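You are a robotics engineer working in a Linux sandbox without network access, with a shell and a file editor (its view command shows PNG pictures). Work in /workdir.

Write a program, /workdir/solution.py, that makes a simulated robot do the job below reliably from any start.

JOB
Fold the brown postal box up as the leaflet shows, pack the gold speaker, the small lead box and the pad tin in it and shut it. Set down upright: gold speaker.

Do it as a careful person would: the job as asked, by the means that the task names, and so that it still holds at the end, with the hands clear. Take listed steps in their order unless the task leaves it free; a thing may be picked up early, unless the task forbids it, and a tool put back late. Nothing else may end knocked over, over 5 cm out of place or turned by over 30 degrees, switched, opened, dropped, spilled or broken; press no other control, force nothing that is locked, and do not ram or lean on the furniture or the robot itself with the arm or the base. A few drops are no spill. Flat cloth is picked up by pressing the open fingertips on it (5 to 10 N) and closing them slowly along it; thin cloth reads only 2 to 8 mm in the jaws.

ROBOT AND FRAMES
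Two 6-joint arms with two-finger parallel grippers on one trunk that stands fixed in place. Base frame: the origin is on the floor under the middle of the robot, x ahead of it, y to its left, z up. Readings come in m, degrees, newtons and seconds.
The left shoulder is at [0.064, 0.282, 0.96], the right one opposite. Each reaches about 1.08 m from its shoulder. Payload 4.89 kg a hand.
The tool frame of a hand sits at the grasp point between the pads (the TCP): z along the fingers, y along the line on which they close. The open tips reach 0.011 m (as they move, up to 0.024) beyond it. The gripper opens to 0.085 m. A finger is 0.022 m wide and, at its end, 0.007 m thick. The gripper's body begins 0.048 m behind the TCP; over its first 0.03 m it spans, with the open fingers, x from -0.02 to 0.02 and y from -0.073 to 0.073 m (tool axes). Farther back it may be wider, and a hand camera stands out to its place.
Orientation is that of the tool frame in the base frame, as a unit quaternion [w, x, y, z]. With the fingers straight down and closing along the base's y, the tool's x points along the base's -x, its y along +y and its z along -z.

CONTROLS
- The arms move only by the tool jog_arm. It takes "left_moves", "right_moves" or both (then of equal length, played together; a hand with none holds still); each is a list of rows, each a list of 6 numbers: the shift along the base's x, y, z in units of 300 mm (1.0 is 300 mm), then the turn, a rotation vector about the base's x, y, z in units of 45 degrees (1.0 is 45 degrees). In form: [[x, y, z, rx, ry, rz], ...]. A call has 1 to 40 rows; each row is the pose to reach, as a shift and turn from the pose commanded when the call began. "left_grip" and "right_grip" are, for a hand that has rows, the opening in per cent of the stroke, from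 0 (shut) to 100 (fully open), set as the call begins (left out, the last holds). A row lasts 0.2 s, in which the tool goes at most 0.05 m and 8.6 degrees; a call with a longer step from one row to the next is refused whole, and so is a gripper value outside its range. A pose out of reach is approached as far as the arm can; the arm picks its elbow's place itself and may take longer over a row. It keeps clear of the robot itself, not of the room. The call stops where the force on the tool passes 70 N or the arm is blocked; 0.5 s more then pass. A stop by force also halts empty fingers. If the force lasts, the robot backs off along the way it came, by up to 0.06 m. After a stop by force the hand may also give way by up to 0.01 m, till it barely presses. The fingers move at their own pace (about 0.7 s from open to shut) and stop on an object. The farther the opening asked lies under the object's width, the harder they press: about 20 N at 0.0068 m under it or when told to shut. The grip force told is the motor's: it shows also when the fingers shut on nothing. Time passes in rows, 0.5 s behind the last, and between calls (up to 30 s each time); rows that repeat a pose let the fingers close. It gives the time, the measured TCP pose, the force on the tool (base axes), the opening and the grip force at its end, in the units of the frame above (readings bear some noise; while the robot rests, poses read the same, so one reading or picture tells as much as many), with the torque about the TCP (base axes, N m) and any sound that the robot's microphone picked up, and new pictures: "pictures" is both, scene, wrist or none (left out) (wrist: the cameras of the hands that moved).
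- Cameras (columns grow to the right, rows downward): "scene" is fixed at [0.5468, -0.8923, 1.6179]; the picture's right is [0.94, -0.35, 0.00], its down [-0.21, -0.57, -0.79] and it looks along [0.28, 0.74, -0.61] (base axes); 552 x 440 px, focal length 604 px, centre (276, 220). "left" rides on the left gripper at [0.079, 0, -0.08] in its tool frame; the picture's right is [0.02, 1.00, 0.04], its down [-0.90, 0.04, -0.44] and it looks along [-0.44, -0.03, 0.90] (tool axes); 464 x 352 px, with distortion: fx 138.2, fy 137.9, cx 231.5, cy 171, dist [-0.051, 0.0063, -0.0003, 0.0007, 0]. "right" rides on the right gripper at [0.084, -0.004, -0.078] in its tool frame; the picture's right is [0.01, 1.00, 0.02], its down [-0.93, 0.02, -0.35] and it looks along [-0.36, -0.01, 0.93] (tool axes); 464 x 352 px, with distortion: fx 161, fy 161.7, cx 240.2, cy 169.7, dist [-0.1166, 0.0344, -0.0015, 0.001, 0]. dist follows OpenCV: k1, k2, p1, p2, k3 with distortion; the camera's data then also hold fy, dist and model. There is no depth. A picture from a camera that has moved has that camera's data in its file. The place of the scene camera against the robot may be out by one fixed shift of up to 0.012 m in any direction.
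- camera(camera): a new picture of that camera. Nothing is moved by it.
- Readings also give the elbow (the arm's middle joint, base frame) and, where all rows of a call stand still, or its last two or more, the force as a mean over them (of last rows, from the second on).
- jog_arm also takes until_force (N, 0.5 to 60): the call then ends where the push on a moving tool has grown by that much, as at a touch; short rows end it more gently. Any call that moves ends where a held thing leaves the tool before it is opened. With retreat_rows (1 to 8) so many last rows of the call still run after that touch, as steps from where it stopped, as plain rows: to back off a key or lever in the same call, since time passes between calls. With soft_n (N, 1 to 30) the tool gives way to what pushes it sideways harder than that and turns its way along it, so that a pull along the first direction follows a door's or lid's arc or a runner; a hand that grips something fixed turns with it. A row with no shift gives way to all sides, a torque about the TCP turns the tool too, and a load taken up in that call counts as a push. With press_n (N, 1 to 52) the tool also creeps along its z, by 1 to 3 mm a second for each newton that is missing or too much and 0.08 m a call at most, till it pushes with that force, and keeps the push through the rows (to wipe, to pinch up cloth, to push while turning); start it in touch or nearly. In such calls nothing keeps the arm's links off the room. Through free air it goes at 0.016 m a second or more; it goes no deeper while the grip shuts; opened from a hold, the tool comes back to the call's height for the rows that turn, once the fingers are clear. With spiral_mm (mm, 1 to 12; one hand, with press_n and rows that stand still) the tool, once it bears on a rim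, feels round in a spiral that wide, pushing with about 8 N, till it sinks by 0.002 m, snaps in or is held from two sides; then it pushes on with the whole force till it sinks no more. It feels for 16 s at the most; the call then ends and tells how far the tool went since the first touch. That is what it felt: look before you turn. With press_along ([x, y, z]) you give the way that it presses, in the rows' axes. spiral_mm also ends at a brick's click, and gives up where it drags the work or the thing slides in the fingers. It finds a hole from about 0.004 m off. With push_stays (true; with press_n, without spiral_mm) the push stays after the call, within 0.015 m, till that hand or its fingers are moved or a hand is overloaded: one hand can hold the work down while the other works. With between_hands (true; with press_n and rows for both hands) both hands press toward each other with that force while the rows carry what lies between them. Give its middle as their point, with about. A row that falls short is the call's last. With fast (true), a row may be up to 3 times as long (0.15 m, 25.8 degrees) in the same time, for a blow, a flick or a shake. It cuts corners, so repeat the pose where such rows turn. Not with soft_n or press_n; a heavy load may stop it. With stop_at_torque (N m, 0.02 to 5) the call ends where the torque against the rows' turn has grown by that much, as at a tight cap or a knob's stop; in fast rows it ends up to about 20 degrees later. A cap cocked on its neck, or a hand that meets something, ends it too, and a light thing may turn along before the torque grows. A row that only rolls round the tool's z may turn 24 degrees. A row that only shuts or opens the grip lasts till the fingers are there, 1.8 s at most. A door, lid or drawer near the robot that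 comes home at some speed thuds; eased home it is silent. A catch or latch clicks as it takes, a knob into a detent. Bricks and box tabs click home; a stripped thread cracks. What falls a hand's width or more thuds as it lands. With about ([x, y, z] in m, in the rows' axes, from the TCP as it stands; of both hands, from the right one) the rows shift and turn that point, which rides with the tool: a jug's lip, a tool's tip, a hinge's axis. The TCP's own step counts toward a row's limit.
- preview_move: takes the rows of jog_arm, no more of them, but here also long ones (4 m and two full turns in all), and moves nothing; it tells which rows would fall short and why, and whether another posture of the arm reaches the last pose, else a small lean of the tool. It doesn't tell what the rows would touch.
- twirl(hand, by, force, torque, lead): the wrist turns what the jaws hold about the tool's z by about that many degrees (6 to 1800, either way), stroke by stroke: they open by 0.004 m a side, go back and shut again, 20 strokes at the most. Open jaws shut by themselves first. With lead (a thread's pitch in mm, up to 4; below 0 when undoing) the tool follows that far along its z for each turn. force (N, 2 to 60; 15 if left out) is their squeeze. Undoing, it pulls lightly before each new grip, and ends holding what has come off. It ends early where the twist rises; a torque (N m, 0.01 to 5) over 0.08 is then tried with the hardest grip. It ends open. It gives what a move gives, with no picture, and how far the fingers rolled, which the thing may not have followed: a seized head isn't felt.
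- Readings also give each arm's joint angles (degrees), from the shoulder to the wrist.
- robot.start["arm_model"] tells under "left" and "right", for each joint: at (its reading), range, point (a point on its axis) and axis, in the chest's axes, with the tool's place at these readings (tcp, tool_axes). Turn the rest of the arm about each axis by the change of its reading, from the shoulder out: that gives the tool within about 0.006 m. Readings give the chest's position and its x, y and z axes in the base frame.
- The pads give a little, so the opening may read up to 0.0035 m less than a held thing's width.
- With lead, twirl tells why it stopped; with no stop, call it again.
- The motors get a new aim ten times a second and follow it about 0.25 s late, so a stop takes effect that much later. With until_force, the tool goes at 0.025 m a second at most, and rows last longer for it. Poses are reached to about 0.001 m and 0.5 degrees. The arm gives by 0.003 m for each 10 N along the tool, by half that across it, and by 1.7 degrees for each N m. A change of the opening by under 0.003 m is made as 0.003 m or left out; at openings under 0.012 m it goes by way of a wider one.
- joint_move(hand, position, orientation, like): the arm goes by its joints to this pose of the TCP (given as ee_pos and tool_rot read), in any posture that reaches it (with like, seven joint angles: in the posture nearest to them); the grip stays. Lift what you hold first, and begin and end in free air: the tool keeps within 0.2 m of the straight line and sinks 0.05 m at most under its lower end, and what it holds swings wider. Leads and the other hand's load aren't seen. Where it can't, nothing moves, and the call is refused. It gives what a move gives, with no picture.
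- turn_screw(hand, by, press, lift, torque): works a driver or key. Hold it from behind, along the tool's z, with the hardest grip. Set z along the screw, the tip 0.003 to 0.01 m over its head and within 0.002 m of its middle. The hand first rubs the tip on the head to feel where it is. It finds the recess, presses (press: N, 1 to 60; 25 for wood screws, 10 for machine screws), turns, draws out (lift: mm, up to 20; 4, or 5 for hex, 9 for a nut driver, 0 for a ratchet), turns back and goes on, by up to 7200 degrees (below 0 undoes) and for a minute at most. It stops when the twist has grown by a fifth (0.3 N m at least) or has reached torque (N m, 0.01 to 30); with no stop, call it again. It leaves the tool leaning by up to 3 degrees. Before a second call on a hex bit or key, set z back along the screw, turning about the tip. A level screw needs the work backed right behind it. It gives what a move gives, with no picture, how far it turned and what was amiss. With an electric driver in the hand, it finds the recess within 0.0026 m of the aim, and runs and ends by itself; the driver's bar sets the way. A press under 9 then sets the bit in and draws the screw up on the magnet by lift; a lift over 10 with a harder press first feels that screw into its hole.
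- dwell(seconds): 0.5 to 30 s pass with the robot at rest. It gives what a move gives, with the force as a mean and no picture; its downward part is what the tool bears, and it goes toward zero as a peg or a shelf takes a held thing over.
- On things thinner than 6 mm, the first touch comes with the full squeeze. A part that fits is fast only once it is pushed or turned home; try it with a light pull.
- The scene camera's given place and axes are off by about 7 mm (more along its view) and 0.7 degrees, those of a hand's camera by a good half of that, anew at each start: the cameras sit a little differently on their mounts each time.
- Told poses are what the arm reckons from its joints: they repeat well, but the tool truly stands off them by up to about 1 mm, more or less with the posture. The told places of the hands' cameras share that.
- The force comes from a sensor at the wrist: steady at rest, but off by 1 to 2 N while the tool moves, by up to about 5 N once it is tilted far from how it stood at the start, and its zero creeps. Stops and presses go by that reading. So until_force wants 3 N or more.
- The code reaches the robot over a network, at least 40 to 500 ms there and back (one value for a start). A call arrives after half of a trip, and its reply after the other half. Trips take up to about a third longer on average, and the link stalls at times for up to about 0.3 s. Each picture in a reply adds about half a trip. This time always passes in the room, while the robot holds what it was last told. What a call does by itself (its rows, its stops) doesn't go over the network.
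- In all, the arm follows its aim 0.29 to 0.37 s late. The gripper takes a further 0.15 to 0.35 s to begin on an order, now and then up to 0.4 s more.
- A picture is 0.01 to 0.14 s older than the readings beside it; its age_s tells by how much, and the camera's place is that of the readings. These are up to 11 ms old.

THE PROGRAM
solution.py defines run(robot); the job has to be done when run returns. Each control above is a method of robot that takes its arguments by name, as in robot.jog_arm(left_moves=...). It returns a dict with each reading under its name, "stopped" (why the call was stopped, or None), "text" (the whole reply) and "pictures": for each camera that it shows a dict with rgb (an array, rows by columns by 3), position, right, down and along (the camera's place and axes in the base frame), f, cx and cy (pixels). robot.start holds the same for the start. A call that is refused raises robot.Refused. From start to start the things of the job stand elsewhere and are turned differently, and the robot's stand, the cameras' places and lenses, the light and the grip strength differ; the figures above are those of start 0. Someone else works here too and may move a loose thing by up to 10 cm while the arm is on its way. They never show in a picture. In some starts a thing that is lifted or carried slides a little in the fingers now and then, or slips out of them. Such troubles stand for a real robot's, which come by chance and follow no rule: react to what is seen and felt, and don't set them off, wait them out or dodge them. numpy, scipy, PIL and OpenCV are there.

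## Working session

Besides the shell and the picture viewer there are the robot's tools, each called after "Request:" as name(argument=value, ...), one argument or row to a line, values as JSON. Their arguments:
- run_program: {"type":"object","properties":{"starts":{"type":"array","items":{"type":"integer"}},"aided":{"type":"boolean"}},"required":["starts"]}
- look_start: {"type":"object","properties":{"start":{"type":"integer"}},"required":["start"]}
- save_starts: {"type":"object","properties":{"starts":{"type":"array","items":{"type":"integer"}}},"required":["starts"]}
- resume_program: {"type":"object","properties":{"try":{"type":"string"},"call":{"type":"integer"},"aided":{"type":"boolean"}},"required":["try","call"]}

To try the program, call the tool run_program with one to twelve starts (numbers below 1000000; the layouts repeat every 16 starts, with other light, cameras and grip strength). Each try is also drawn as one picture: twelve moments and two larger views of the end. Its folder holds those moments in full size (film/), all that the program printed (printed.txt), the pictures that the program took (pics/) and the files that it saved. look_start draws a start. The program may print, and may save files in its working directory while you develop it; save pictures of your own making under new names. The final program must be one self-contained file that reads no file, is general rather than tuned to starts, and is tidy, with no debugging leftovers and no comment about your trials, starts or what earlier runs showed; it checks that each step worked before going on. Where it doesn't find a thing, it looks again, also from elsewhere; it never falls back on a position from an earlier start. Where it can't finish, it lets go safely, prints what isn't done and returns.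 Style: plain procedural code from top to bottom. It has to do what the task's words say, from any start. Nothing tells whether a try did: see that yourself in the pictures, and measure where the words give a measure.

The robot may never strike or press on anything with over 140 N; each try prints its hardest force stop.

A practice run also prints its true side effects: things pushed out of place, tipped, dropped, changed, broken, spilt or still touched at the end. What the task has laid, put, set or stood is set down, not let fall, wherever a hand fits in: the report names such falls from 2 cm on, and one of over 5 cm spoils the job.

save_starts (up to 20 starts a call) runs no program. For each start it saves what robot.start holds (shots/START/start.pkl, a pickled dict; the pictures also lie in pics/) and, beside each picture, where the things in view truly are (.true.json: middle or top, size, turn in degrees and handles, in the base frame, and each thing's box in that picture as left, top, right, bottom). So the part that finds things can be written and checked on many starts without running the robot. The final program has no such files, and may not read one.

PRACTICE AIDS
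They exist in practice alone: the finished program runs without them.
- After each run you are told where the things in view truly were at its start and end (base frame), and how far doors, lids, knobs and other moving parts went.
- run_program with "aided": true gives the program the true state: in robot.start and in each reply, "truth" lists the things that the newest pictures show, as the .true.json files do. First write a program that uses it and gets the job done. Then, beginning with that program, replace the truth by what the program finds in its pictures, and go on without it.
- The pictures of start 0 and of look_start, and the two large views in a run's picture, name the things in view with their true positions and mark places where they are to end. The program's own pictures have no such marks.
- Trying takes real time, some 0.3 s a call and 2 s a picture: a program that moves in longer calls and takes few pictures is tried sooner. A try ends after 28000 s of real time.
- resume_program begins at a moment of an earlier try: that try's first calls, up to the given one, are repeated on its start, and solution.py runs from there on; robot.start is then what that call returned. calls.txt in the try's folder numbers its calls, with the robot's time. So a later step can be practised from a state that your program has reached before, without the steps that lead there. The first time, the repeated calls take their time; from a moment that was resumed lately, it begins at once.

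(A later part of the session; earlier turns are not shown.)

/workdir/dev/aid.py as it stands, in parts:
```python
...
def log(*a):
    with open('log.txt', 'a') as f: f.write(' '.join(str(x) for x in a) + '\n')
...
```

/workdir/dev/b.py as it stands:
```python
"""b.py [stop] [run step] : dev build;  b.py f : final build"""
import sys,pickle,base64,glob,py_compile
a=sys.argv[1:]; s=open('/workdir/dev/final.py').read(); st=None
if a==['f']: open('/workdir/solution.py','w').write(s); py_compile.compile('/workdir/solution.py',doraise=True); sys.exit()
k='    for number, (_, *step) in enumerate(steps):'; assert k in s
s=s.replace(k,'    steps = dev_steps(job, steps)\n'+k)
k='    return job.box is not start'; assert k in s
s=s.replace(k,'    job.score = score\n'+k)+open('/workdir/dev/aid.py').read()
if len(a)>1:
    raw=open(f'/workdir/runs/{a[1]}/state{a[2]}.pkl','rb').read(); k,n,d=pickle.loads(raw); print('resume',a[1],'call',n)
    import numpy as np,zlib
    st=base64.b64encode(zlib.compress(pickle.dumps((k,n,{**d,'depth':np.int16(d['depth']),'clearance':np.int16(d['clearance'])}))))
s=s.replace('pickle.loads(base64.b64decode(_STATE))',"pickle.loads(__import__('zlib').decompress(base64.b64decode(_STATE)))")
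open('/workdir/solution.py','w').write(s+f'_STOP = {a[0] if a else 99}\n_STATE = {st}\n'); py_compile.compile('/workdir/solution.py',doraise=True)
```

Request:
run_program(
  starts=[152,153,127,130,140,117,123,137],
  aided=true,
)

```text
start 152: the program ran to its end; ended at 1679 s after 711 calls; force stops 0; side effects: none; picture: runs/071_start152/film.png
truly, at the start (base frame, m): brown postal box middle [0.692, 0.125, 0.75], turned -83.0 degrees; gold speaker middle [0.824, -0.157, 0.778], turned -170.0 degrees; brown postal box inside top [0.694, 0.125, 0.752], turned -83.0 degrees; small lead box middle [0.974, -0.098, 0.768], turned 101.0 degrees; pad tin middle [0.876, -0.127, 0.765], turned 27.0 degrees; brown postal box left front ear middle [0.582, 0.245, 0.75], turned to -0.0 degrees (shut 90.0, open 0.0); brown postal box left side middle [0.677, 0.257, 0.75], turned to -0.0 degrees (shut 90.0, open 0.0); brown postal box wall top middle [0.562, 0.11, 0.75], turned to -0.0 degrees (shut 90.0, open 0.0); brown postal box inner wall middle [0.53, 0.106, 0.75], turned to -0.0 degrees (shut 90.0, open 0.0); brown postal box front wall middle [0.595, 0.114, 0.75], turned to -0.0 degrees (shut 90.0, open 0.0); brown postal box left back ear middle [0.769, 0.267, 0.75], turned to 0.0 degrees (shut 90.0, open 0.0); brown postal box right front ear middle [0.613, -0.017, 0.75], turned to -0.0 degrees (shut 90.0, open 0.0); brown postal box back wall middle [0.789, 0.137, 0.75], turned to -0.0 degrees (shut 90.0, open 0.0); brown postal box right side middle [0.708, -0.006, 0.75], turned to -0.0 degrees (shut 90.0, open 0.0); brown postal box left lid wing middle [0.869, 0.266, 0.75], turned to 0.0 degrees (shut 90.0, open 0.0); brown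 postal box lid middle [0.88, 0.147, 0.75], turned to -0.0 degrees (shut 90.0, open 0.0)
truly, at the end (base frame, m): brown postal box wall top middle [0.646, 0.086, 0.811], turned to 85.2 degrees (shut 90.0, open 0.0); brown postal box lid middle [0.647, 0.157, 0.807], turned to 94.5 degrees (shut 90.0, open 0.0); brown postal box front wall middle [0.646, 0.083, 0.78], turned to 89.5 degrees (shut 90.0, open 0.0); brown postal box inner wall middle [0.646, 0.09, 0.781], turned to 94.1 degrees (shut 90.0, open 0.0); brown postal box lid flap middle [0.646, 0.094, 0.779], turned to 85.4 degrees (shut 90.0, open 0.0); brown postal box right lid wing middle [0.743, 0.154, 0.786], turned to 95.2 degrees (shut 90.0, open 0.0); brown postal box right side middle [0.749, 0.149, 0.78], turned to 89.7 degrees (shut 90.0, open 0.0); brown postal box back wall middle [0.648, 0.219, 0.78], turned to 88.1 degrees (shut 90.0, open 0.0); brown postal box left lid wing middle [0.552, 0.157, 0.786], turned to 95.0 degrees (shut 90.0, open 0.0); brown postal box left side middle [0.545, 0.152, 0.78], turned to 89.7 degrees (shut 90.0, open 0.0); order tray middle [0.902, -0.13, 0.754], turned 100.0 degrees
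truly, parts that move: brown postal box left front ear turns from 90 (shut) to 0 (open) degrees: -0 at the start, -71.5 to 152.4 on the way, 89.6 at the end; brown postal box left side turns from 90 (shut) to 0 (open) degrees: -0 at the start, -0.4 to 159.1 on the way, 89.7 at the end; brown postal box wall top turns from 90 (shut) to 0 (open) degrees: -0 at the start, -0.5 to 91.9 on the way, 85.2 at the end; brown postal box inner wall turns from 90 (shut) to 0 (open) degrees: -0 at the start, -0 to 119.9 on the way, 94.1 at the end; brown postal box front wall turns from 90 (shut) to 0 (open) degrees: -0 at the start, -0.8 to 90.4 on the way, 89.5 at the end; brown postal box left back ear turns from 90 (shut) to 0 (open) degrees: 0 at the start, -71.2 to 152.3 on the way, 89.7 at the end; brown postal box right front ear turns from 90 (shut) to 0 (open) degrees: -0 at the start, -68.3 to 153.1 on the way, 89.6 at the end; brown postal box back wall turns from 90 (shut) to 0 (open) degrees: -0 at the start, -0.6 to 90.5 on the way, 88.1 at the end
A move was cut short: staged
A move was cut short: stopped in row 4 (right hand): the held thing left the tool; the commanded pose is now the measured one
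A move was cut short: stopped in row 16 (right hand): the held thing left the tool; the commanded pose is now the measured one
A move was cut short: out of reach, approached as far as the arm can: row 8 (row 8: joint 6 at its end (1 is at the shoulder); short by 0.041 m and 3.0 degrees)
A move was cut short: staged
A move was cut short: stopped in row 19 (right hand): the held thing left the tool; the commanded pose is now the measured one
A move was cut short: stopped in row 22 (right hand): the held thing left the tool; the commanded pose is now the measured one

start 153: the program ran to its end; ended at 969 s after 516 calls; force stops 0; side effects: order speaker was dropped, not set down; picture: runs/071_start153/film.png
truly, at the start (base frame, m): brown postal box middle [0.786, 0.166, 0.739], turned -10.0 degrees; gold speaker middle [0.877, -0.181, 0.768], turned -98.0 degrees; brown postal box inside top [0.787, 0.167, 0.741], turned -10.0 degrees; small lead box middle [0.986, -0.05, 0.757], turned -130.0 degrees; pad tin middle [0.931, -0.118, 0.754], turned 111.0 degrees; brown postal box left back ear middle [0.677, 0.276, 0.739], turned to 0.0 degrees (shut 90.0, open 0.0); spray bottle middle [0.824, -0.437, 0.873], turned -143.0 degrees; brown postal box left side middle [0.662, 0.187, 0.739], turned to -0.0 degrees (shut 90.0, open 0.0); brown postal box left lid wing middle [0.706, 0.367, 0.739], turned to 0.0 degrees (shut 90.0, open 0.0); brown postal box back wall middle [0.802, 0.258, 0.739], turned to -0.0 degrees (shut 90.0, open 0.0); brown postal box left front ear middle [0.647, 0.098, 0.739], turned to -0.0 degrees (shut 90.0, open 0.0); brown postal box lid middle [0.817, 0.345, 0.739], turned to -0.0 degrees (shut 90.0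, open 0.0); brown postal box front wall middle [0.77, 0.073, 0.739], turned to -0.0 degrees (shut 90.0, open 0.0); brown postal box lid flap middle [0.831, 0.428, 0.739], turned to -0.0 degrees (shut 90.0, open 0.0); brown postal box wall top middle [0.765, 0.041, 0.739], turned to 0.0 degrees (shut 90.0, open 0.0); brown postal box right back ear middle [0.926, 0.233, 0.739], turned to 0.0 degrees (shut 90.0, open 0.0)
truly, at the end (base frame, m): brown postal box middle [0.729, 0.134, 0.739], turned 0.0 degrees; gold speaker middle [0.819, -0.028, 0.764], turned -100.0 degrees; brown postal box inside top [0.729, 0.136, 0.741], turned 0.0 degrees; small lead box middle [0.986, -0.05, 0.757], turned -130.0 degrees; pad tin middle [0.931, -0.118, 0.754], turned 111.0 degrees; brown postal box lid flap middle [0.729, 0.347, 0.861], turned to 51.6 degrees (shut 90.0, open 0.0); brown postal box right lid wing middle [0.819, 0.288, 0.821], turned to 96.0 degrees (shut 90.0, open 0.0); brown postal box lid middle [0.729, 0.298, 0.802], turned to 7.3 degrees (shut 90.0, open 0.0); brown postal box wall top middle [0.729, 0.073, 0.798], turned to 90.6 degrees (shut 90.0, open 0.0); brown postal box left lid wing middle [0.639, 0.288, 0.821], turned to 96.0 degrees (shut 90.0, open 0.0); brown postal box front wall middle [0.729, 0.07, 0.769], turned to 89.5 degrees (shut 90.0, open 0.0); brown postal box inner wall middle [0.729, 0.077, 0.769], turned to 88.7 degrees (shut 90.0, open 0.0); brown postal box left front ear middle [0.661, 0.073, 0.769], turned to 89.6 degrees (shut 90.0, open 0.0); brown postal box right side middle [0.825, 0.134, 0.769], turned to 89.5 degrees (shut 90.0, open 0.0); brown postal box back wall middle [0.729, 0.224, 0.753], turned to 28.5 degrees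 (shut 90.0, open 0.0); brown postal box right back ear middle [0.796, 0.198, 0.769], turned to 83.9 degrees (shut 90.0, open 0.0)
truly, parts that move: brown postal box left back ear turns from 90 (shut) to 0 (open) degrees: 0 at the start, -70.7 to 152.3 on the way, 83.8 at the end; brown postal box left side turns from 90 (shut) to 0 (open) degrees: -0 at the start, -0 to 158.9 on the way, 89.4 at the end; brown postal box left lid wing turns from 90 (shut) to 0 (open) degrees: 0 at the start, 0 to 172 on the way, 96 at the end; brown postal box back wall turns from 90 (shut) to 0 (open) degrees: -0 at the start, -1 to 85.2 on the way, 28.5 at the end; brown postal box left front ear turns from 90 (shut) to 0 (open) degrees: -0 at the start, -70.7 to 152.4 on the way, 89.6 at the end; brown postal box lid turns from 90 (shut) to 0 (open) degrees: -0 at the start, -0 to 13.7 on the way, 7.3 at the end; brown postal box front wall turns from 90 (shut) to 0 (open) degrees: -0 at the start, -0.7 to 90.5 on the way, 89.5 at the end; brown postal box lid flap turns from 90 (shut) to 0 (open) degrees: -0 at the start, -20.9 to 100.9 on the way, 51.6 at the end
A move was cut short: staged
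Not done: pack the gold speaker, pack the small lead box, pack the pad tin, shut the lid

start 127: the program ran to its end; ended at 1312 s after 636 calls; force stops 0; side effects: none; picture: runs/071_start127/film.png
truly, at the start (base frame, m): brown postal box middle [0.505, 0.265, 0.734], turned -64.0 degrees; gold speaker middle [0.596, -0.143, 0.76], turned -105.0 degrees; brown postal box inside top [0.507, 0.266, 0.735], turned -64.0 degrees; small lead box middle [0.566, -0.072, 0.751], turned 71.0 degrees; pad tin middle [0.562, 0.006, 0.749], turned -163.0 degrees; spray bottle middle [0.832, -0.267, 0.867], turned -165.0 degrees; brown postal box left back ear middle [0.533, 0.421, 0.734], turned to 0.0 degrees (shut 90.0, open 0.0); brown postal box left side middle [0.449, 0.38, 0.734], turned to -0.0 degrees (shut 90.0, open 0.0); order tray middle [0.581, -0.087, 0.738], turned -170.0 degrees; brown postal box left lid wing middle [0.632, 0.455, 0.734], turned to 0.0 degrees (shut 90.0, open 0.0); brown postal box back wall middle [0.595, 0.309, 0.734], turned to -0.0 degrees (shut 90.0, open 0.0); brown postal box lid middle [0.68, 0.35, 0.734], turned to -0.0 degrees (shut 90.0, open 0.0); brown postal box left front ear middle [0.365, 0.339, 0.734], turned to -0.0 degrees (shut 90.0, open 0.0); brown postal box front wall middle [0.416, 0.221, 0.734], turned to -0.0 degrees (shut 90.0, open 0.0); brown postal box lid flap middle [0.76, 0.39, 0.734], turned to -0.0 degrees (shut 90.0, open 0.0); brown postal box wall top middle [0.384, 0.205, 0.734], turned to -0.0 degrees (shut 90.0, open 0.0)
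truly, at the end (base frame, m): brown postal box wall top middle [0.542, 0.216, 0.798], turned to 87.7 degrees (shut 90.0, open 0.0); brown postal box lid middle [0.544, 0.287, 0.795], turned to 94.2 degrees (shut 90.0, open 0.0); brown postal box front wall middle [0.542, 0.212, 0.766], turned to 89.6 degrees (shut 90.0, open 0.0); brown postal box inner wall middle [0.542, 0.22, 0.766], turned to 91.7 degrees (shut 90.0, open 0.0); brown postal box lid flap middle [0.542, 0.224, 0.764], turned to 85.7 degrees (shut 90.0, open 0.0); brown postal box right side middle [0.64, 0.277, 0.766], turned to 89.7 degrees (shut 90.0, open 0.0); brown postal box back wall middle [0.546, 0.349, 0.766], turned to 88.3 degrees (shut 90.0, open 0.0); brown postal box left lid wing middle [0.455, 0.288, 0.771], turned to 96.2 degrees (shut 90.0, open 0.0); brown postal box left side middle [0.447, 0.283, 0.766], turned to 89.7 degrees (shut 90.0, open 0.0); order tray middle [0.58, -0.088, 0.738], turned -170.0 degrees; postal box leaflet middle [0.982, 0.147, 0.865], turned -97.0 degrees
truly, parts that move: brown postal box left back ear turns from 90 (shut) to 0 (open) degrees: 0 at the start, -71.4 to 154.5 on the way, 89.5 at the end; brown postal box left side turns from 90 (shut) to 0 (open) degrees: -0 at the start, -0 to 159.2 on the way, 89.7 at the end; brown postal box left lid wing turns from 90 (shut) to 0 (open) degrees: 0 at the start, 0 to 172 on the way, 96.2 at the end; brown postal box back wall turns from 90 (shut) to 0 (open) degrees: -0 at the start, -1.2 to 90.4 on the way, 88.3 at the end; brown postal box lid turns from 90 (shut) to 0 (open) degrees: -0 at the start, -0 to 94.2 on the way, 94.2 at the end; brown postal box left front ear turns from 90 (shut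) to 0 (open) degrees: -0 at the start, -71.4 to 156.6 on the way, 89.6 at the end; brown postal box front wall turns from 90 (shut) to 0 (open) degrees: -0 at the start, -0.5 to 90.7 on the way, 89.6 at the end; brown postal box lid flap turns from 90 (shut) to 0 (open) degrees: -0 at the start, -19.1 to 108 on the way, 85.7 at the end
A move was cut short: staged
A move was cut short: stopped in row 4 (right hand): the held thing left the tool; the commanded pose is now the measured one
A move was cut short: staged
A move was cut short: staged

start 130: the program ran to its end; ended at 919 s after 450 calls; force stops 0; side effects: none; picture: runs/071_start130/film.png
truly, at the start (base frame, m): brown postal box middle [0.532, 0.164, 0.743], turned -98.0 degrees; gold speaker middle [0.593, -0.158, 0.771], turned 11.0 degrees; brown postal box inside top [0.534, 0.164, 0.744], turned -98.0 degrees; small lead box middle [0.516, -0.132, 0.76], turned -90.0 degrees; pad tin middle [0.421, -0.122, 0.756], turned 178.0 degrees; brown postal box left side middle [0.552, 0.298, 0.743], turned to -0.0 degrees (shut 90.0, open 0.0); brown postal box left back ear middle [0.637, 0.285, 0.743], turned to 0.0 degrees (shut 90.0, open 0.0); brown postal box back wall middle [0.621, 0.151, 0.743], turned to -0.0 degrees (shut 90.0, open 0.0); brown postal box left front ear middle [0.465, 0.311, 0.743], turned to -0.0 degrees (shut 90.0, open 0.0); brown postal box left lid wing middle [0.725, 0.26, 0.743], turned to 0.0 degrees (shut 90.0, open 0.0); brown postal box front wall middle [0.443, 0.177, 0.743], turned to -0.0 degrees (shut 90.0, open 0.0); brown postal box lid middle [0.705, 0.139, 0.743], turned to -0.0 degrees (shut 90.0, open 0.0); brown postal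 box wall top middle [0.411, 0.182, 0.743], turned to -0.0 degrees (shut 90.0, open 0.0); spray bottle middle [0.591, -0.387, 0.876], turned 109.0 degrees; brown postal box inner wall middle [0.378, 0.187, 0.743], turned to -0.0 degrees (shut 90.0, open 0.0); brown postal box right side middle [0.513, 0.03, 0.743], turned to -0.0 degrees (shut 90.0, open 0.0)
truly, at the end (base frame, m): brown postal box wall top middle [0.572, 0.149, 0.802], turned to 91.4 degrees (shut 90.0, open 0.0); brown postal box lid middle [0.575, 0.213, 0.8], turned to 93.9 degrees (shut 90.0, open 0.0); brown postal box front wall middle [0.572, 0.146, 0.773], turned to 89.5 degrees (shut 90.0, open 0.0); brown postal box inner wall middle [0.572, 0.153, 0.773], turned to 88.0 degrees (shut 90.0, open 0.0); brown postal box lid flap middle [0.572, 0.157, 0.773], turned to 85.9 degrees (shut 90.0, open 0.0); brown postal box right side middle [0.68, 0.201, 0.772], turned to 89.6 degrees (shut 90.0, open 0.0); brown postal box back wall middle [0.577, 0.267, 0.772], turned to 88.0 degrees (shut 90.0, open 0.0); brown postal box left side middle [0.469, 0.21, 0.772], turned to 89.6 degrees (shut 90.0, open 0.0); order tray middle [0.502, -0.145, 0.747], turned -91.0 degrees; postal box leaflet middle [0.94, 0.191, 0.874], turned -88.0 degrees
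truly, parts that move: brown postal box left side turns from 90 (shut) to 0 (open) degrees: -0 at the start, -0 to 158.8 on the way, 89.6 at the end; brown postal box left back ear turns from 90 (shut) to 0 (open) degrees: 0 at the start, -70.5 to 153.4 on the way, 89.5 at the end; brown postal box back wall turns from 90 (shut) to 0 (open) degrees: -0 at the start, -0.6 to 90.5 on the way, 88 at the end; brown postal box left front ear turns from 90 (shut) to 0 (open) degrees: -0 at the start, -70.5 to 153.1 on the way, 89.6 at the end; brown postal box left lid wing turns from 90 (shut) to 0 (open) degrees: 0 at the start, 0 to 172 on the way, 95.1 at the end; brown postal box front wall turns from 90 (shut) to 0 (open) degrees: -0 at the start, -0.7 to 90.4 on the way, 89.5 at the end; brown postal box lid turns from 90 (shut) to 0 (open) degrees: -0 at the start, -0.1 to 93.9 on the way, 93.9 at the end; brown postal box wall top turns from 90 (shut) to 0 (open) degrees: -0 at the start, -0.1 to 96.6 on the way, 91.4 at the end
A move was cut short: staged
A move was cut short: staged
A move was cut short: staged

start 140: the program ran to its end; ended at 1121 s after 521 calls; force stops 0; side effects: none; picture: runs/071_start140/film.png
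truly, at the start (base frame, m): brown postal box middle [0.417, 0.247, 0.732], turned -96.0 degrees; gold speaker middle [0.583, -0.041, 0.76], turned -23.0 degrees; brown postal box inside top [0.419, 0.247, 0.733], turned -96.0 degrees; small lead box middle [0.484, -0.028, 0.75], turned -69.0 degrees; pad tin middle [0.433, -0.064, 0.747], turned -59.0 degrees; brown postal box left back ear middle [0.518, 0.359, 0.732], turned to 0.0 degrees (shut 90.0, open 0.0); order tray middle [0.499, -0.04, 0.737], turned -71.0 degrees; brown postal box left lid wing middle [0.61, 0.337, 0.732], turned to 0.0 degrees (shut 90.0, open 0.0); brown postal box back wall middle [0.509, 0.237, 0.732], turned to -0.0 degrees (shut 90.0, open 0.0); brown postal box lid middle [0.595, 0.228, 0.732], turned to -0.0 degrees (shut 90.0, open 0.0); brown postal box left side middle [0.43, 0.369, 0.732], turned to -0.0 degrees (shut 90.0, open 0.0); brown postal box lid flap middle [0.677, 0.219, 0.732], turned to -0.0 degrees (shut 90.0, open 0.0); brown postal box left front ear middle [0.343, 0.378, 0.732], turned to -0.0 degrees (shut 90.0, open 0.0); brown postal box right back ear middle [0.492, 0.116, 0.732], turned to 0.0 degrees (shut 90.0, open 0.0); brown postal box right lid wing middle [0.586, 0.118, 0.732], turned to 0.0 degrees (shut 90.0, open 0.0); brown postal box front wall middle [0.326, 0.257, 0.732], turned to -0.0 degrees (shut 90.0, open 0.0)
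truly, at the end (base frame, m): brown postal box wall top middle [0.527, 0.245, 0.791], turned to 91.6 degrees (shut 90.0, open 0.0); brown postal box lid middle [0.53, 0.311, 0.789], turned to 94.0 degrees (shut 90.0, open 0.0); brown postal box front wall middle [0.527, 0.241, 0.762], turned to 89.5 degrees (shut 90.0, open 0.0); brown postal box inner wall middle [0.527, 0.248, 0.762], turned to 87.7 degrees (shut 90.0, open 0.0); brown postal box lid flap middle [0.527, 0.253, 0.762], turned to 85.9 degrees (shut 90.0, open 0.0); brown postal box right side middle [0.623, 0.3, 0.762], turned to 89.6 degrees (shut 90.0, open 0.0); brown postal box left lid wing middle [0.443, 0.313, 0.767], turned to 95.2 degrees (shut 90.0, open 0.0); brown postal box back wall middle [0.533, 0.368, 0.762], turned to 88.0 degrees (shut 90.0, open 0.0); brown postal box left side middle [0.436, 0.308, 0.762], turned to 89.6 degrees (shut 90.0, open 0.0); order tray middle [0.499, -0.041, 0.737], turned -71.0 degrees; postal box leaflet middle [0.898, 0.344, 0.863], turned -101.0 degrees
truly, parts that move: brown postal box left back ear turns from 90 (shut) to 0 (open) degrees: 0 at the start, -72.7 to 152.2 on the way, 89.5 at the end; brown postal box left lid wing turns from 90 (shut) to 0 (open) degrees: 0 at the start, 0 to 172 on the way, 95.2 at the end; brown postal box back wall turns from 90 (shut) to 0 (open) degrees: -0 at the start, -1 to 90.5 on the way, 88 at the end; brown postal box lid turns from 90 (shut) to 0 (open) degrees: -0 at the start, -0 to 94 on the way, 94 at the end; brown postal box left side turns from 90 (shut) to 0 (open) degrees: -0 at the start, -0 to 159.5 on the way, 89.6 at the end; brown postal box lid flap turns from 90 (shut) to 0 (open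) degrees: -0 at the start, -19 to 106.9 on the way, 85.9 at the end; brown postal box left front ear turns from 90 (shut) to 0 (open) degrees: -0 at the start, -72.9 to 152.7 on the way, 89.6 at the end; brown postal box right back ear turns from 90 (shut) to 0 (open) degrees: 0 at the start, -68.6 to 152.9 on the way, 89.5 at the end
A move was cut short: staged
A move was cut short: staged
A move was cut short: staged

start 117: the program ran to its end; ended at 1335 s after 568 calls; force stops 0; side effects: none; picture: runs/071_start117/film.png
truly, at the start (base frame, m): brown postal box middle [0.449, 0.295, 0.733], turned -7.0 degrees; gold speaker middle [0.37, -0.054, 0.76], turned 20.0 degrees; brown postal box inside top [0.449, 0.296, 0.734], turned -7.0 degrees; small lead box middle [0.472, -0.065, 0.75], turned 177.0 degrees; pad tin middle [0.534, -0.055, 0.748], turned -69.0 degrees; order tray middle [0.463, -0.051, 0.737], turned 84.0 degrees; brown postal box back wall middle [0.461, 0.392, 0.733], turned to -0.0 degrees (shut 90.0, open 0.0); brown postal box lid middle [0.472, 0.484, 0.733], turned to -0.0 degrees (shut 90.0, open 0.0); brown postal box right back ear middle [0.59, 0.37, 0.733], turned to 0.0 degrees (shut 90.0, open 0.0); brown postal box left back ear middle [0.33, 0.401, 0.733], turned to 0.0 degrees (shut 90.0, open 0.0); brown postal box right side middle [0.579, 0.279, 0.733], turned to -0.0 degrees (shut 90.0, open 0.0); brown postal box right lid wing middle [0.589, 0.473, 0.733], turned to 0.0 degrees (shut 90.0, open 0.0); brown postal box left side middle [0.318, 0.31, 0.733], turned to -0.0 degrees (shut 90.0, open 0.0); brown postal box left lid wing middle [0.355, 0.501, 0.733], turned to 0.0 degrees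 (shut 90.0, open 0.0); brown postal box inner wall middle [0.429, 0.128, 0.733], turned to 0.0 degrees (shut 90.0, open 0.0); spray bottle middle [0.886, -0.078, 0.866], turned -83.0 degrees
truly, at the end (base frame, m): brown postal box wall top middle [0.511, 0.239, 0.797], turned to 87.8 degrees (shut 90.0, open 0.0); brown postal box lid middle [0.514, 0.308, 0.794], turned to 94.8 degrees (shut 90.0, open 0.0); brown postal box front wall middle [0.511, 0.236, 0.765], turned to 89.6 degrees (shut 90.0, open 0.0); brown postal box inner wall middle [0.511, 0.243, 0.766], turned to 91.6 degrees (shut 90.0, open 0.0); brown postal box lid flap middle [0.511, 0.247, 0.763], turned to 85.1 degrees (shut 90.0, open 0.0); brown postal box right side middle [0.613, 0.297, 0.765], turned to 89.8 degrees (shut 90.0, open 0.0); brown postal box back wall middle [0.517, 0.368, 0.765], turned to 88.3 degrees (shut 90.0, open 0.0); brown postal box left side middle [0.415, 0.306, 0.765], turned to 89.8 degrees (shut 90.0, open 0.0); brown postal box left back ear middle [0.447, 0.367, 0.765], turned to 89.5 degrees (shut 90.0, open 0.0); postal box leaflet middle [0.835, 0.329, 0.864], turned -89.0 degrees; order tray middle [0.463, -0.054, 0.737], turned 85.0 degrees
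truly, parts that move: brown postal box back wall turns from 90 (shut) to 0 (open) degrees: -0 at the start, -0.8 to 90.4 on the way, 88.3 at the end; brown postal box lid turns from 90 (shut) to 0 (open) degrees: -0 at the start, -0.1 to 94.8 on the way, 94.8 at the end; brown postal box right back ear turns from 90 (shut) to 0 (open) degrees: 0 at the start, -71.5 to 155.1 on the way, 89.5 at the end; brown postal box left back ear turns from 90 (shut) to 0 (open) degrees: 0 at the start, -72.9 to 156.3 on the way, 89.5 at the end; brown postal box right side turns from 90 (shut) to 0 (open) degrees: -0 at the start, -0 to 159.2 on the way, 89.8 at the end; brown postal box right lid wing turns from 90 (shut) to 0 (open) degrees: 0 at the start, 0 to 172 on the way, 96.1 at the end; brown postal box left side turns from 90 (shut) to 0 (open) degrees: -0 at the start, -0 to 159.6 on the way, 89.8 at the end; brown postal box left lid wing turns from 90 (shut) to 0 (open) degrees: 0 at the start, 0 to 172 on the way, 96 at the end
A move was cut short: staged
A move was cut short: staged
A move was cut short: staged

start 123: the program ran to its end; ended at 1550 s after 689 calls; force stops 0; side effects: none; picture: runs/071_start123/film.png
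truly, at the start (base frame, m): brown postal box middle [0.488, 0.158, 0.738], turned -129.0 degrees; gold speaker middle [0.538, -0.166, 0.764], turned -14.0 degrees; brown postal box inside top [0.489, 0.157, 0.739], turned -129.0 degrees; small lead box middle [0.479, -0.152, 0.755], turned 77.0 degrees; pad tin middle [0.415, -0.103, 0.752], turned 130.0 degrees; spray bottle middle [0.61, -0.425, 0.871], turned -81.0 degrees; order tray middle [0.476, -0.136, 0.742], turned -123.0 degrees; brown postal box left back ear middle [0.644, 0.204, 0.738], turned to 0.0 degrees (shut 90.0, open 0.0); brown postal box left side middle [0.571, 0.262, 0.738], turned to 0.0 degrees (shut 90.0, open 0.0); brown postal box right lid wing middle [0.562, -0.055, 0.738], turned to 0.0 degrees (shut 90.0, open 0.0); brown postal box back wall middle [0.563, 0.098, 0.738], turned to -0.0 degrees (shut 90.0, open 0.0); brown postal box left lid wing middle [0.712, 0.134, 0.738], turned to 0.0 degrees (shut 90.0, open 0.0); brown postal box left front ear middle [0.496, 0.322, 0.738], turned to -0.0 degrees (shut 90.0, open 0.0); brown postal box lid middle [0.635, 0.041, 0.738], turned to -0.0 degrees (shut 90.0, open 0.0); brown postal box front wall middle [0.412, 0.218, 0.738], turned to -0.0 degrees (shut 90.0, open 0.0); brown postal box right back ear middle [0.478, -0.004, 0.738], turned to 0.0 degrees (shut 90.0, open 0.0)
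truly, at the end (base frame, m): brown postal box inside top [0.571, 0.177, 0.739], turned -2.0 degrees; brown postal box wall top middle [0.568, 0.111, 0.796], turned to 90.5 degrees (shut 90.0, open 0.0); brown postal box lid middle [0.571, 0.182, 0.793], turned to 95.0 degrees (shut 90.0, open 0.0); brown postal box front wall middle [0.568, 0.107, 0.767], turned to 89.5 degrees (shut 90.0, open 0.0); brown postal box inner wall middle [0.569, 0.115, 0.767], turned to 88.8 degrees (shut 90.0, open 0.0); brown postal box lid flap middle [0.569, 0.119, 0.765], turned to 84.8 degrees (shut 90.0, open 0.0); brown postal box right side middle [0.675, 0.171, 0.767], turned to 89.8 degrees (shut 90.0, open 0.0); brown postal box back wall middle [0.573, 0.243, 0.767], turned to 88.0 degrees (shut 90.0, open 0.0); brown postal box left lid wing middle [0.474, 0.184, 0.771], turned to 95.9 degrees (shut 90.0, open 0.0); brown postal box left side middle [0.467, 0.179, 0.767], turned to 89.8 degrees (shut 90.0, open 0.0); order tray middle [0.473, -0.132, 0.742], turned -123.0 degrees; postal box leaflet middle [0.917, 0.176, 0.869], turned -93.0 degrees
truly, parts that move: brown postal box left back ear turns from 90 (shut) to 0 (open) degrees: 0 at the start, -70.9 to 151.9 on the way, 89.5 at the end; brown postal box left side turns from 90 (shut) to 0 (open) degrees: 0 at the start, 0 to 158.9 on the way, 89.8 at the end; brown postal box right lid wing turns from 90 (shut) to 0 (open) degrees: 0 at the start, 0 to 172 on the way, 95.9 at the end; brown postal box back wall turns from 90 (shut) to 0 (open) degrees: -0 at the start, -0.9 to 90.5 on the way, 88 at the end; brown postal box left lid wing turns from 90 (shut) to 0 (open) degrees: 0 at the start, 0 to 172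 on the way, 95.9 at the end; brown postal box left front ear turns from 90 (shut) to 0 (open) degrees: -0 at the start, -70.9 to 154 on the way, 89.6 at the end; brown postal box lid turns from 90 (shut) to 0 (open) degrees: -0 at the start, -0.1 to 95 on the way, 95 at the end; brown postal box front wall turns from 90 (shut) to 0 (open) degrees: -0 at the start, -0.9 to 91 on the way, 89.5 at the end
A move was cut short: staged
A move was cut short: staged
A move was cut short: staged

start 137: the program ran to its end; ended at 1813 s after 836 calls; force stops 0; side effects: none; picture: runs/071_start137/film.png
truly, at the start (base frame, m): brown postal box middle [0.786, 0.164, 0.739], turned -10.0 degrees; gold speaker middle [0.879, -0.179, 0.767], turned -98.0 degrees; brown postal box inside top [0.786, 0.166, 0.741], turned -10.0 degrees; small lead box middle [0.933, -0.116, 0.757], turned -118.0 degrees; pad tin middle [0.983, -0.054, 0.753], turned 111.0 degrees; brown postal box left back ear middle [0.676, 0.276, 0.739], turned to 0.0 degrees (shut 90.0, open 0.0); brown postal box left side middle [0.66, 0.186, 0.739], turned to -0.0 degrees (shut 90.0, open 0.0); brown postal box left lid wing middle [0.704, 0.369, 0.739], turned to 0.0 degrees (shut 90.0, open 0.0); brown postal box left front ear middle [0.645, 0.095, 0.739], turned to -0.0 degrees (shut 90.0, open 0.0); brown postal box back wall middle [0.802, 0.258, 0.739], turned to -0.0 degrees (shut 90.0, open 0.0); brown postal box lid middle [0.817, 0.347, 0.739], turned to -0.0 degrees (shut 90.0, open 0.0); spray bottle middle [0.828, -0.432, 0.873], turned -143.0 degrees; brown postal box inner wall middle [0.759, 0.007, 0.739], turned to 0.0 degrees (shut 90.0, open 0.0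); brown postal box lid flap middle [0.831, 0.431, 0.739], turned to -0.0 degrees (shut 90.0, open 0.0); brown postal box front wall middle [0.77, 0.071, 0.739], turned to -0.0 degrees (shut 90.0, open 0.0); brown postal box wall top middle [0.765, 0.038, 0.739], turned to 0.0 degrees (shut 90.0, open 0.0)
truly, at the end (base frame, m): 
truly, parts that move: brown postal box left back ear turns from 90 (shut) to 0 (open) degrees: 0 at the start, -68.5 to 151.6 on the way, 82.6 at the end; brown postal box left side turns from 90 (shut) to 0 (open) degrees: -0 at the start, -0 to 158.1 on the way, 89 at the end; brown postal box left lid wing turns from 90 (shut) to 0 (open) degrees: 0 at the start, 0 to 172 on the way, 96.6 at the end; brown postal box left front ear turns from 90 (shut) to 0 (open) degrees: -0 at the start, -69 to 151.5 on the way, 89.6 at the end; brown postal box back wall turns from 90 (shut) to 0 (open) degrees: -0 at the start, -0.8 to 82.8 on the way, 26.4 at the end; brown postal box lid turns from 90 (shut) to 0 (open) degrees: -0 at the start, -0.1 to 16.9 on the way, 11.5 at the end; brown postal box inner wall turns from 90 (shut) to 0 (open) degrees: 0 at the start, 0 to 122.1 on the way, 92.1 at the end; brown postal box lid flap turns from 90 (shut) to 0 (open) degrees: -0 at the start, -22.6 to 99.5 on the way, 51.3 at the end
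A move was cut short: out of reach, approached as far as the arm can: row 1 (row 1: joint 3 at its end (1 is at the shoulder); short by 0.02 m and 2.0 degrees)
A move was cut short: staged
A move was cut short: staged
Not done: pack the pad tin, shut the lid
```

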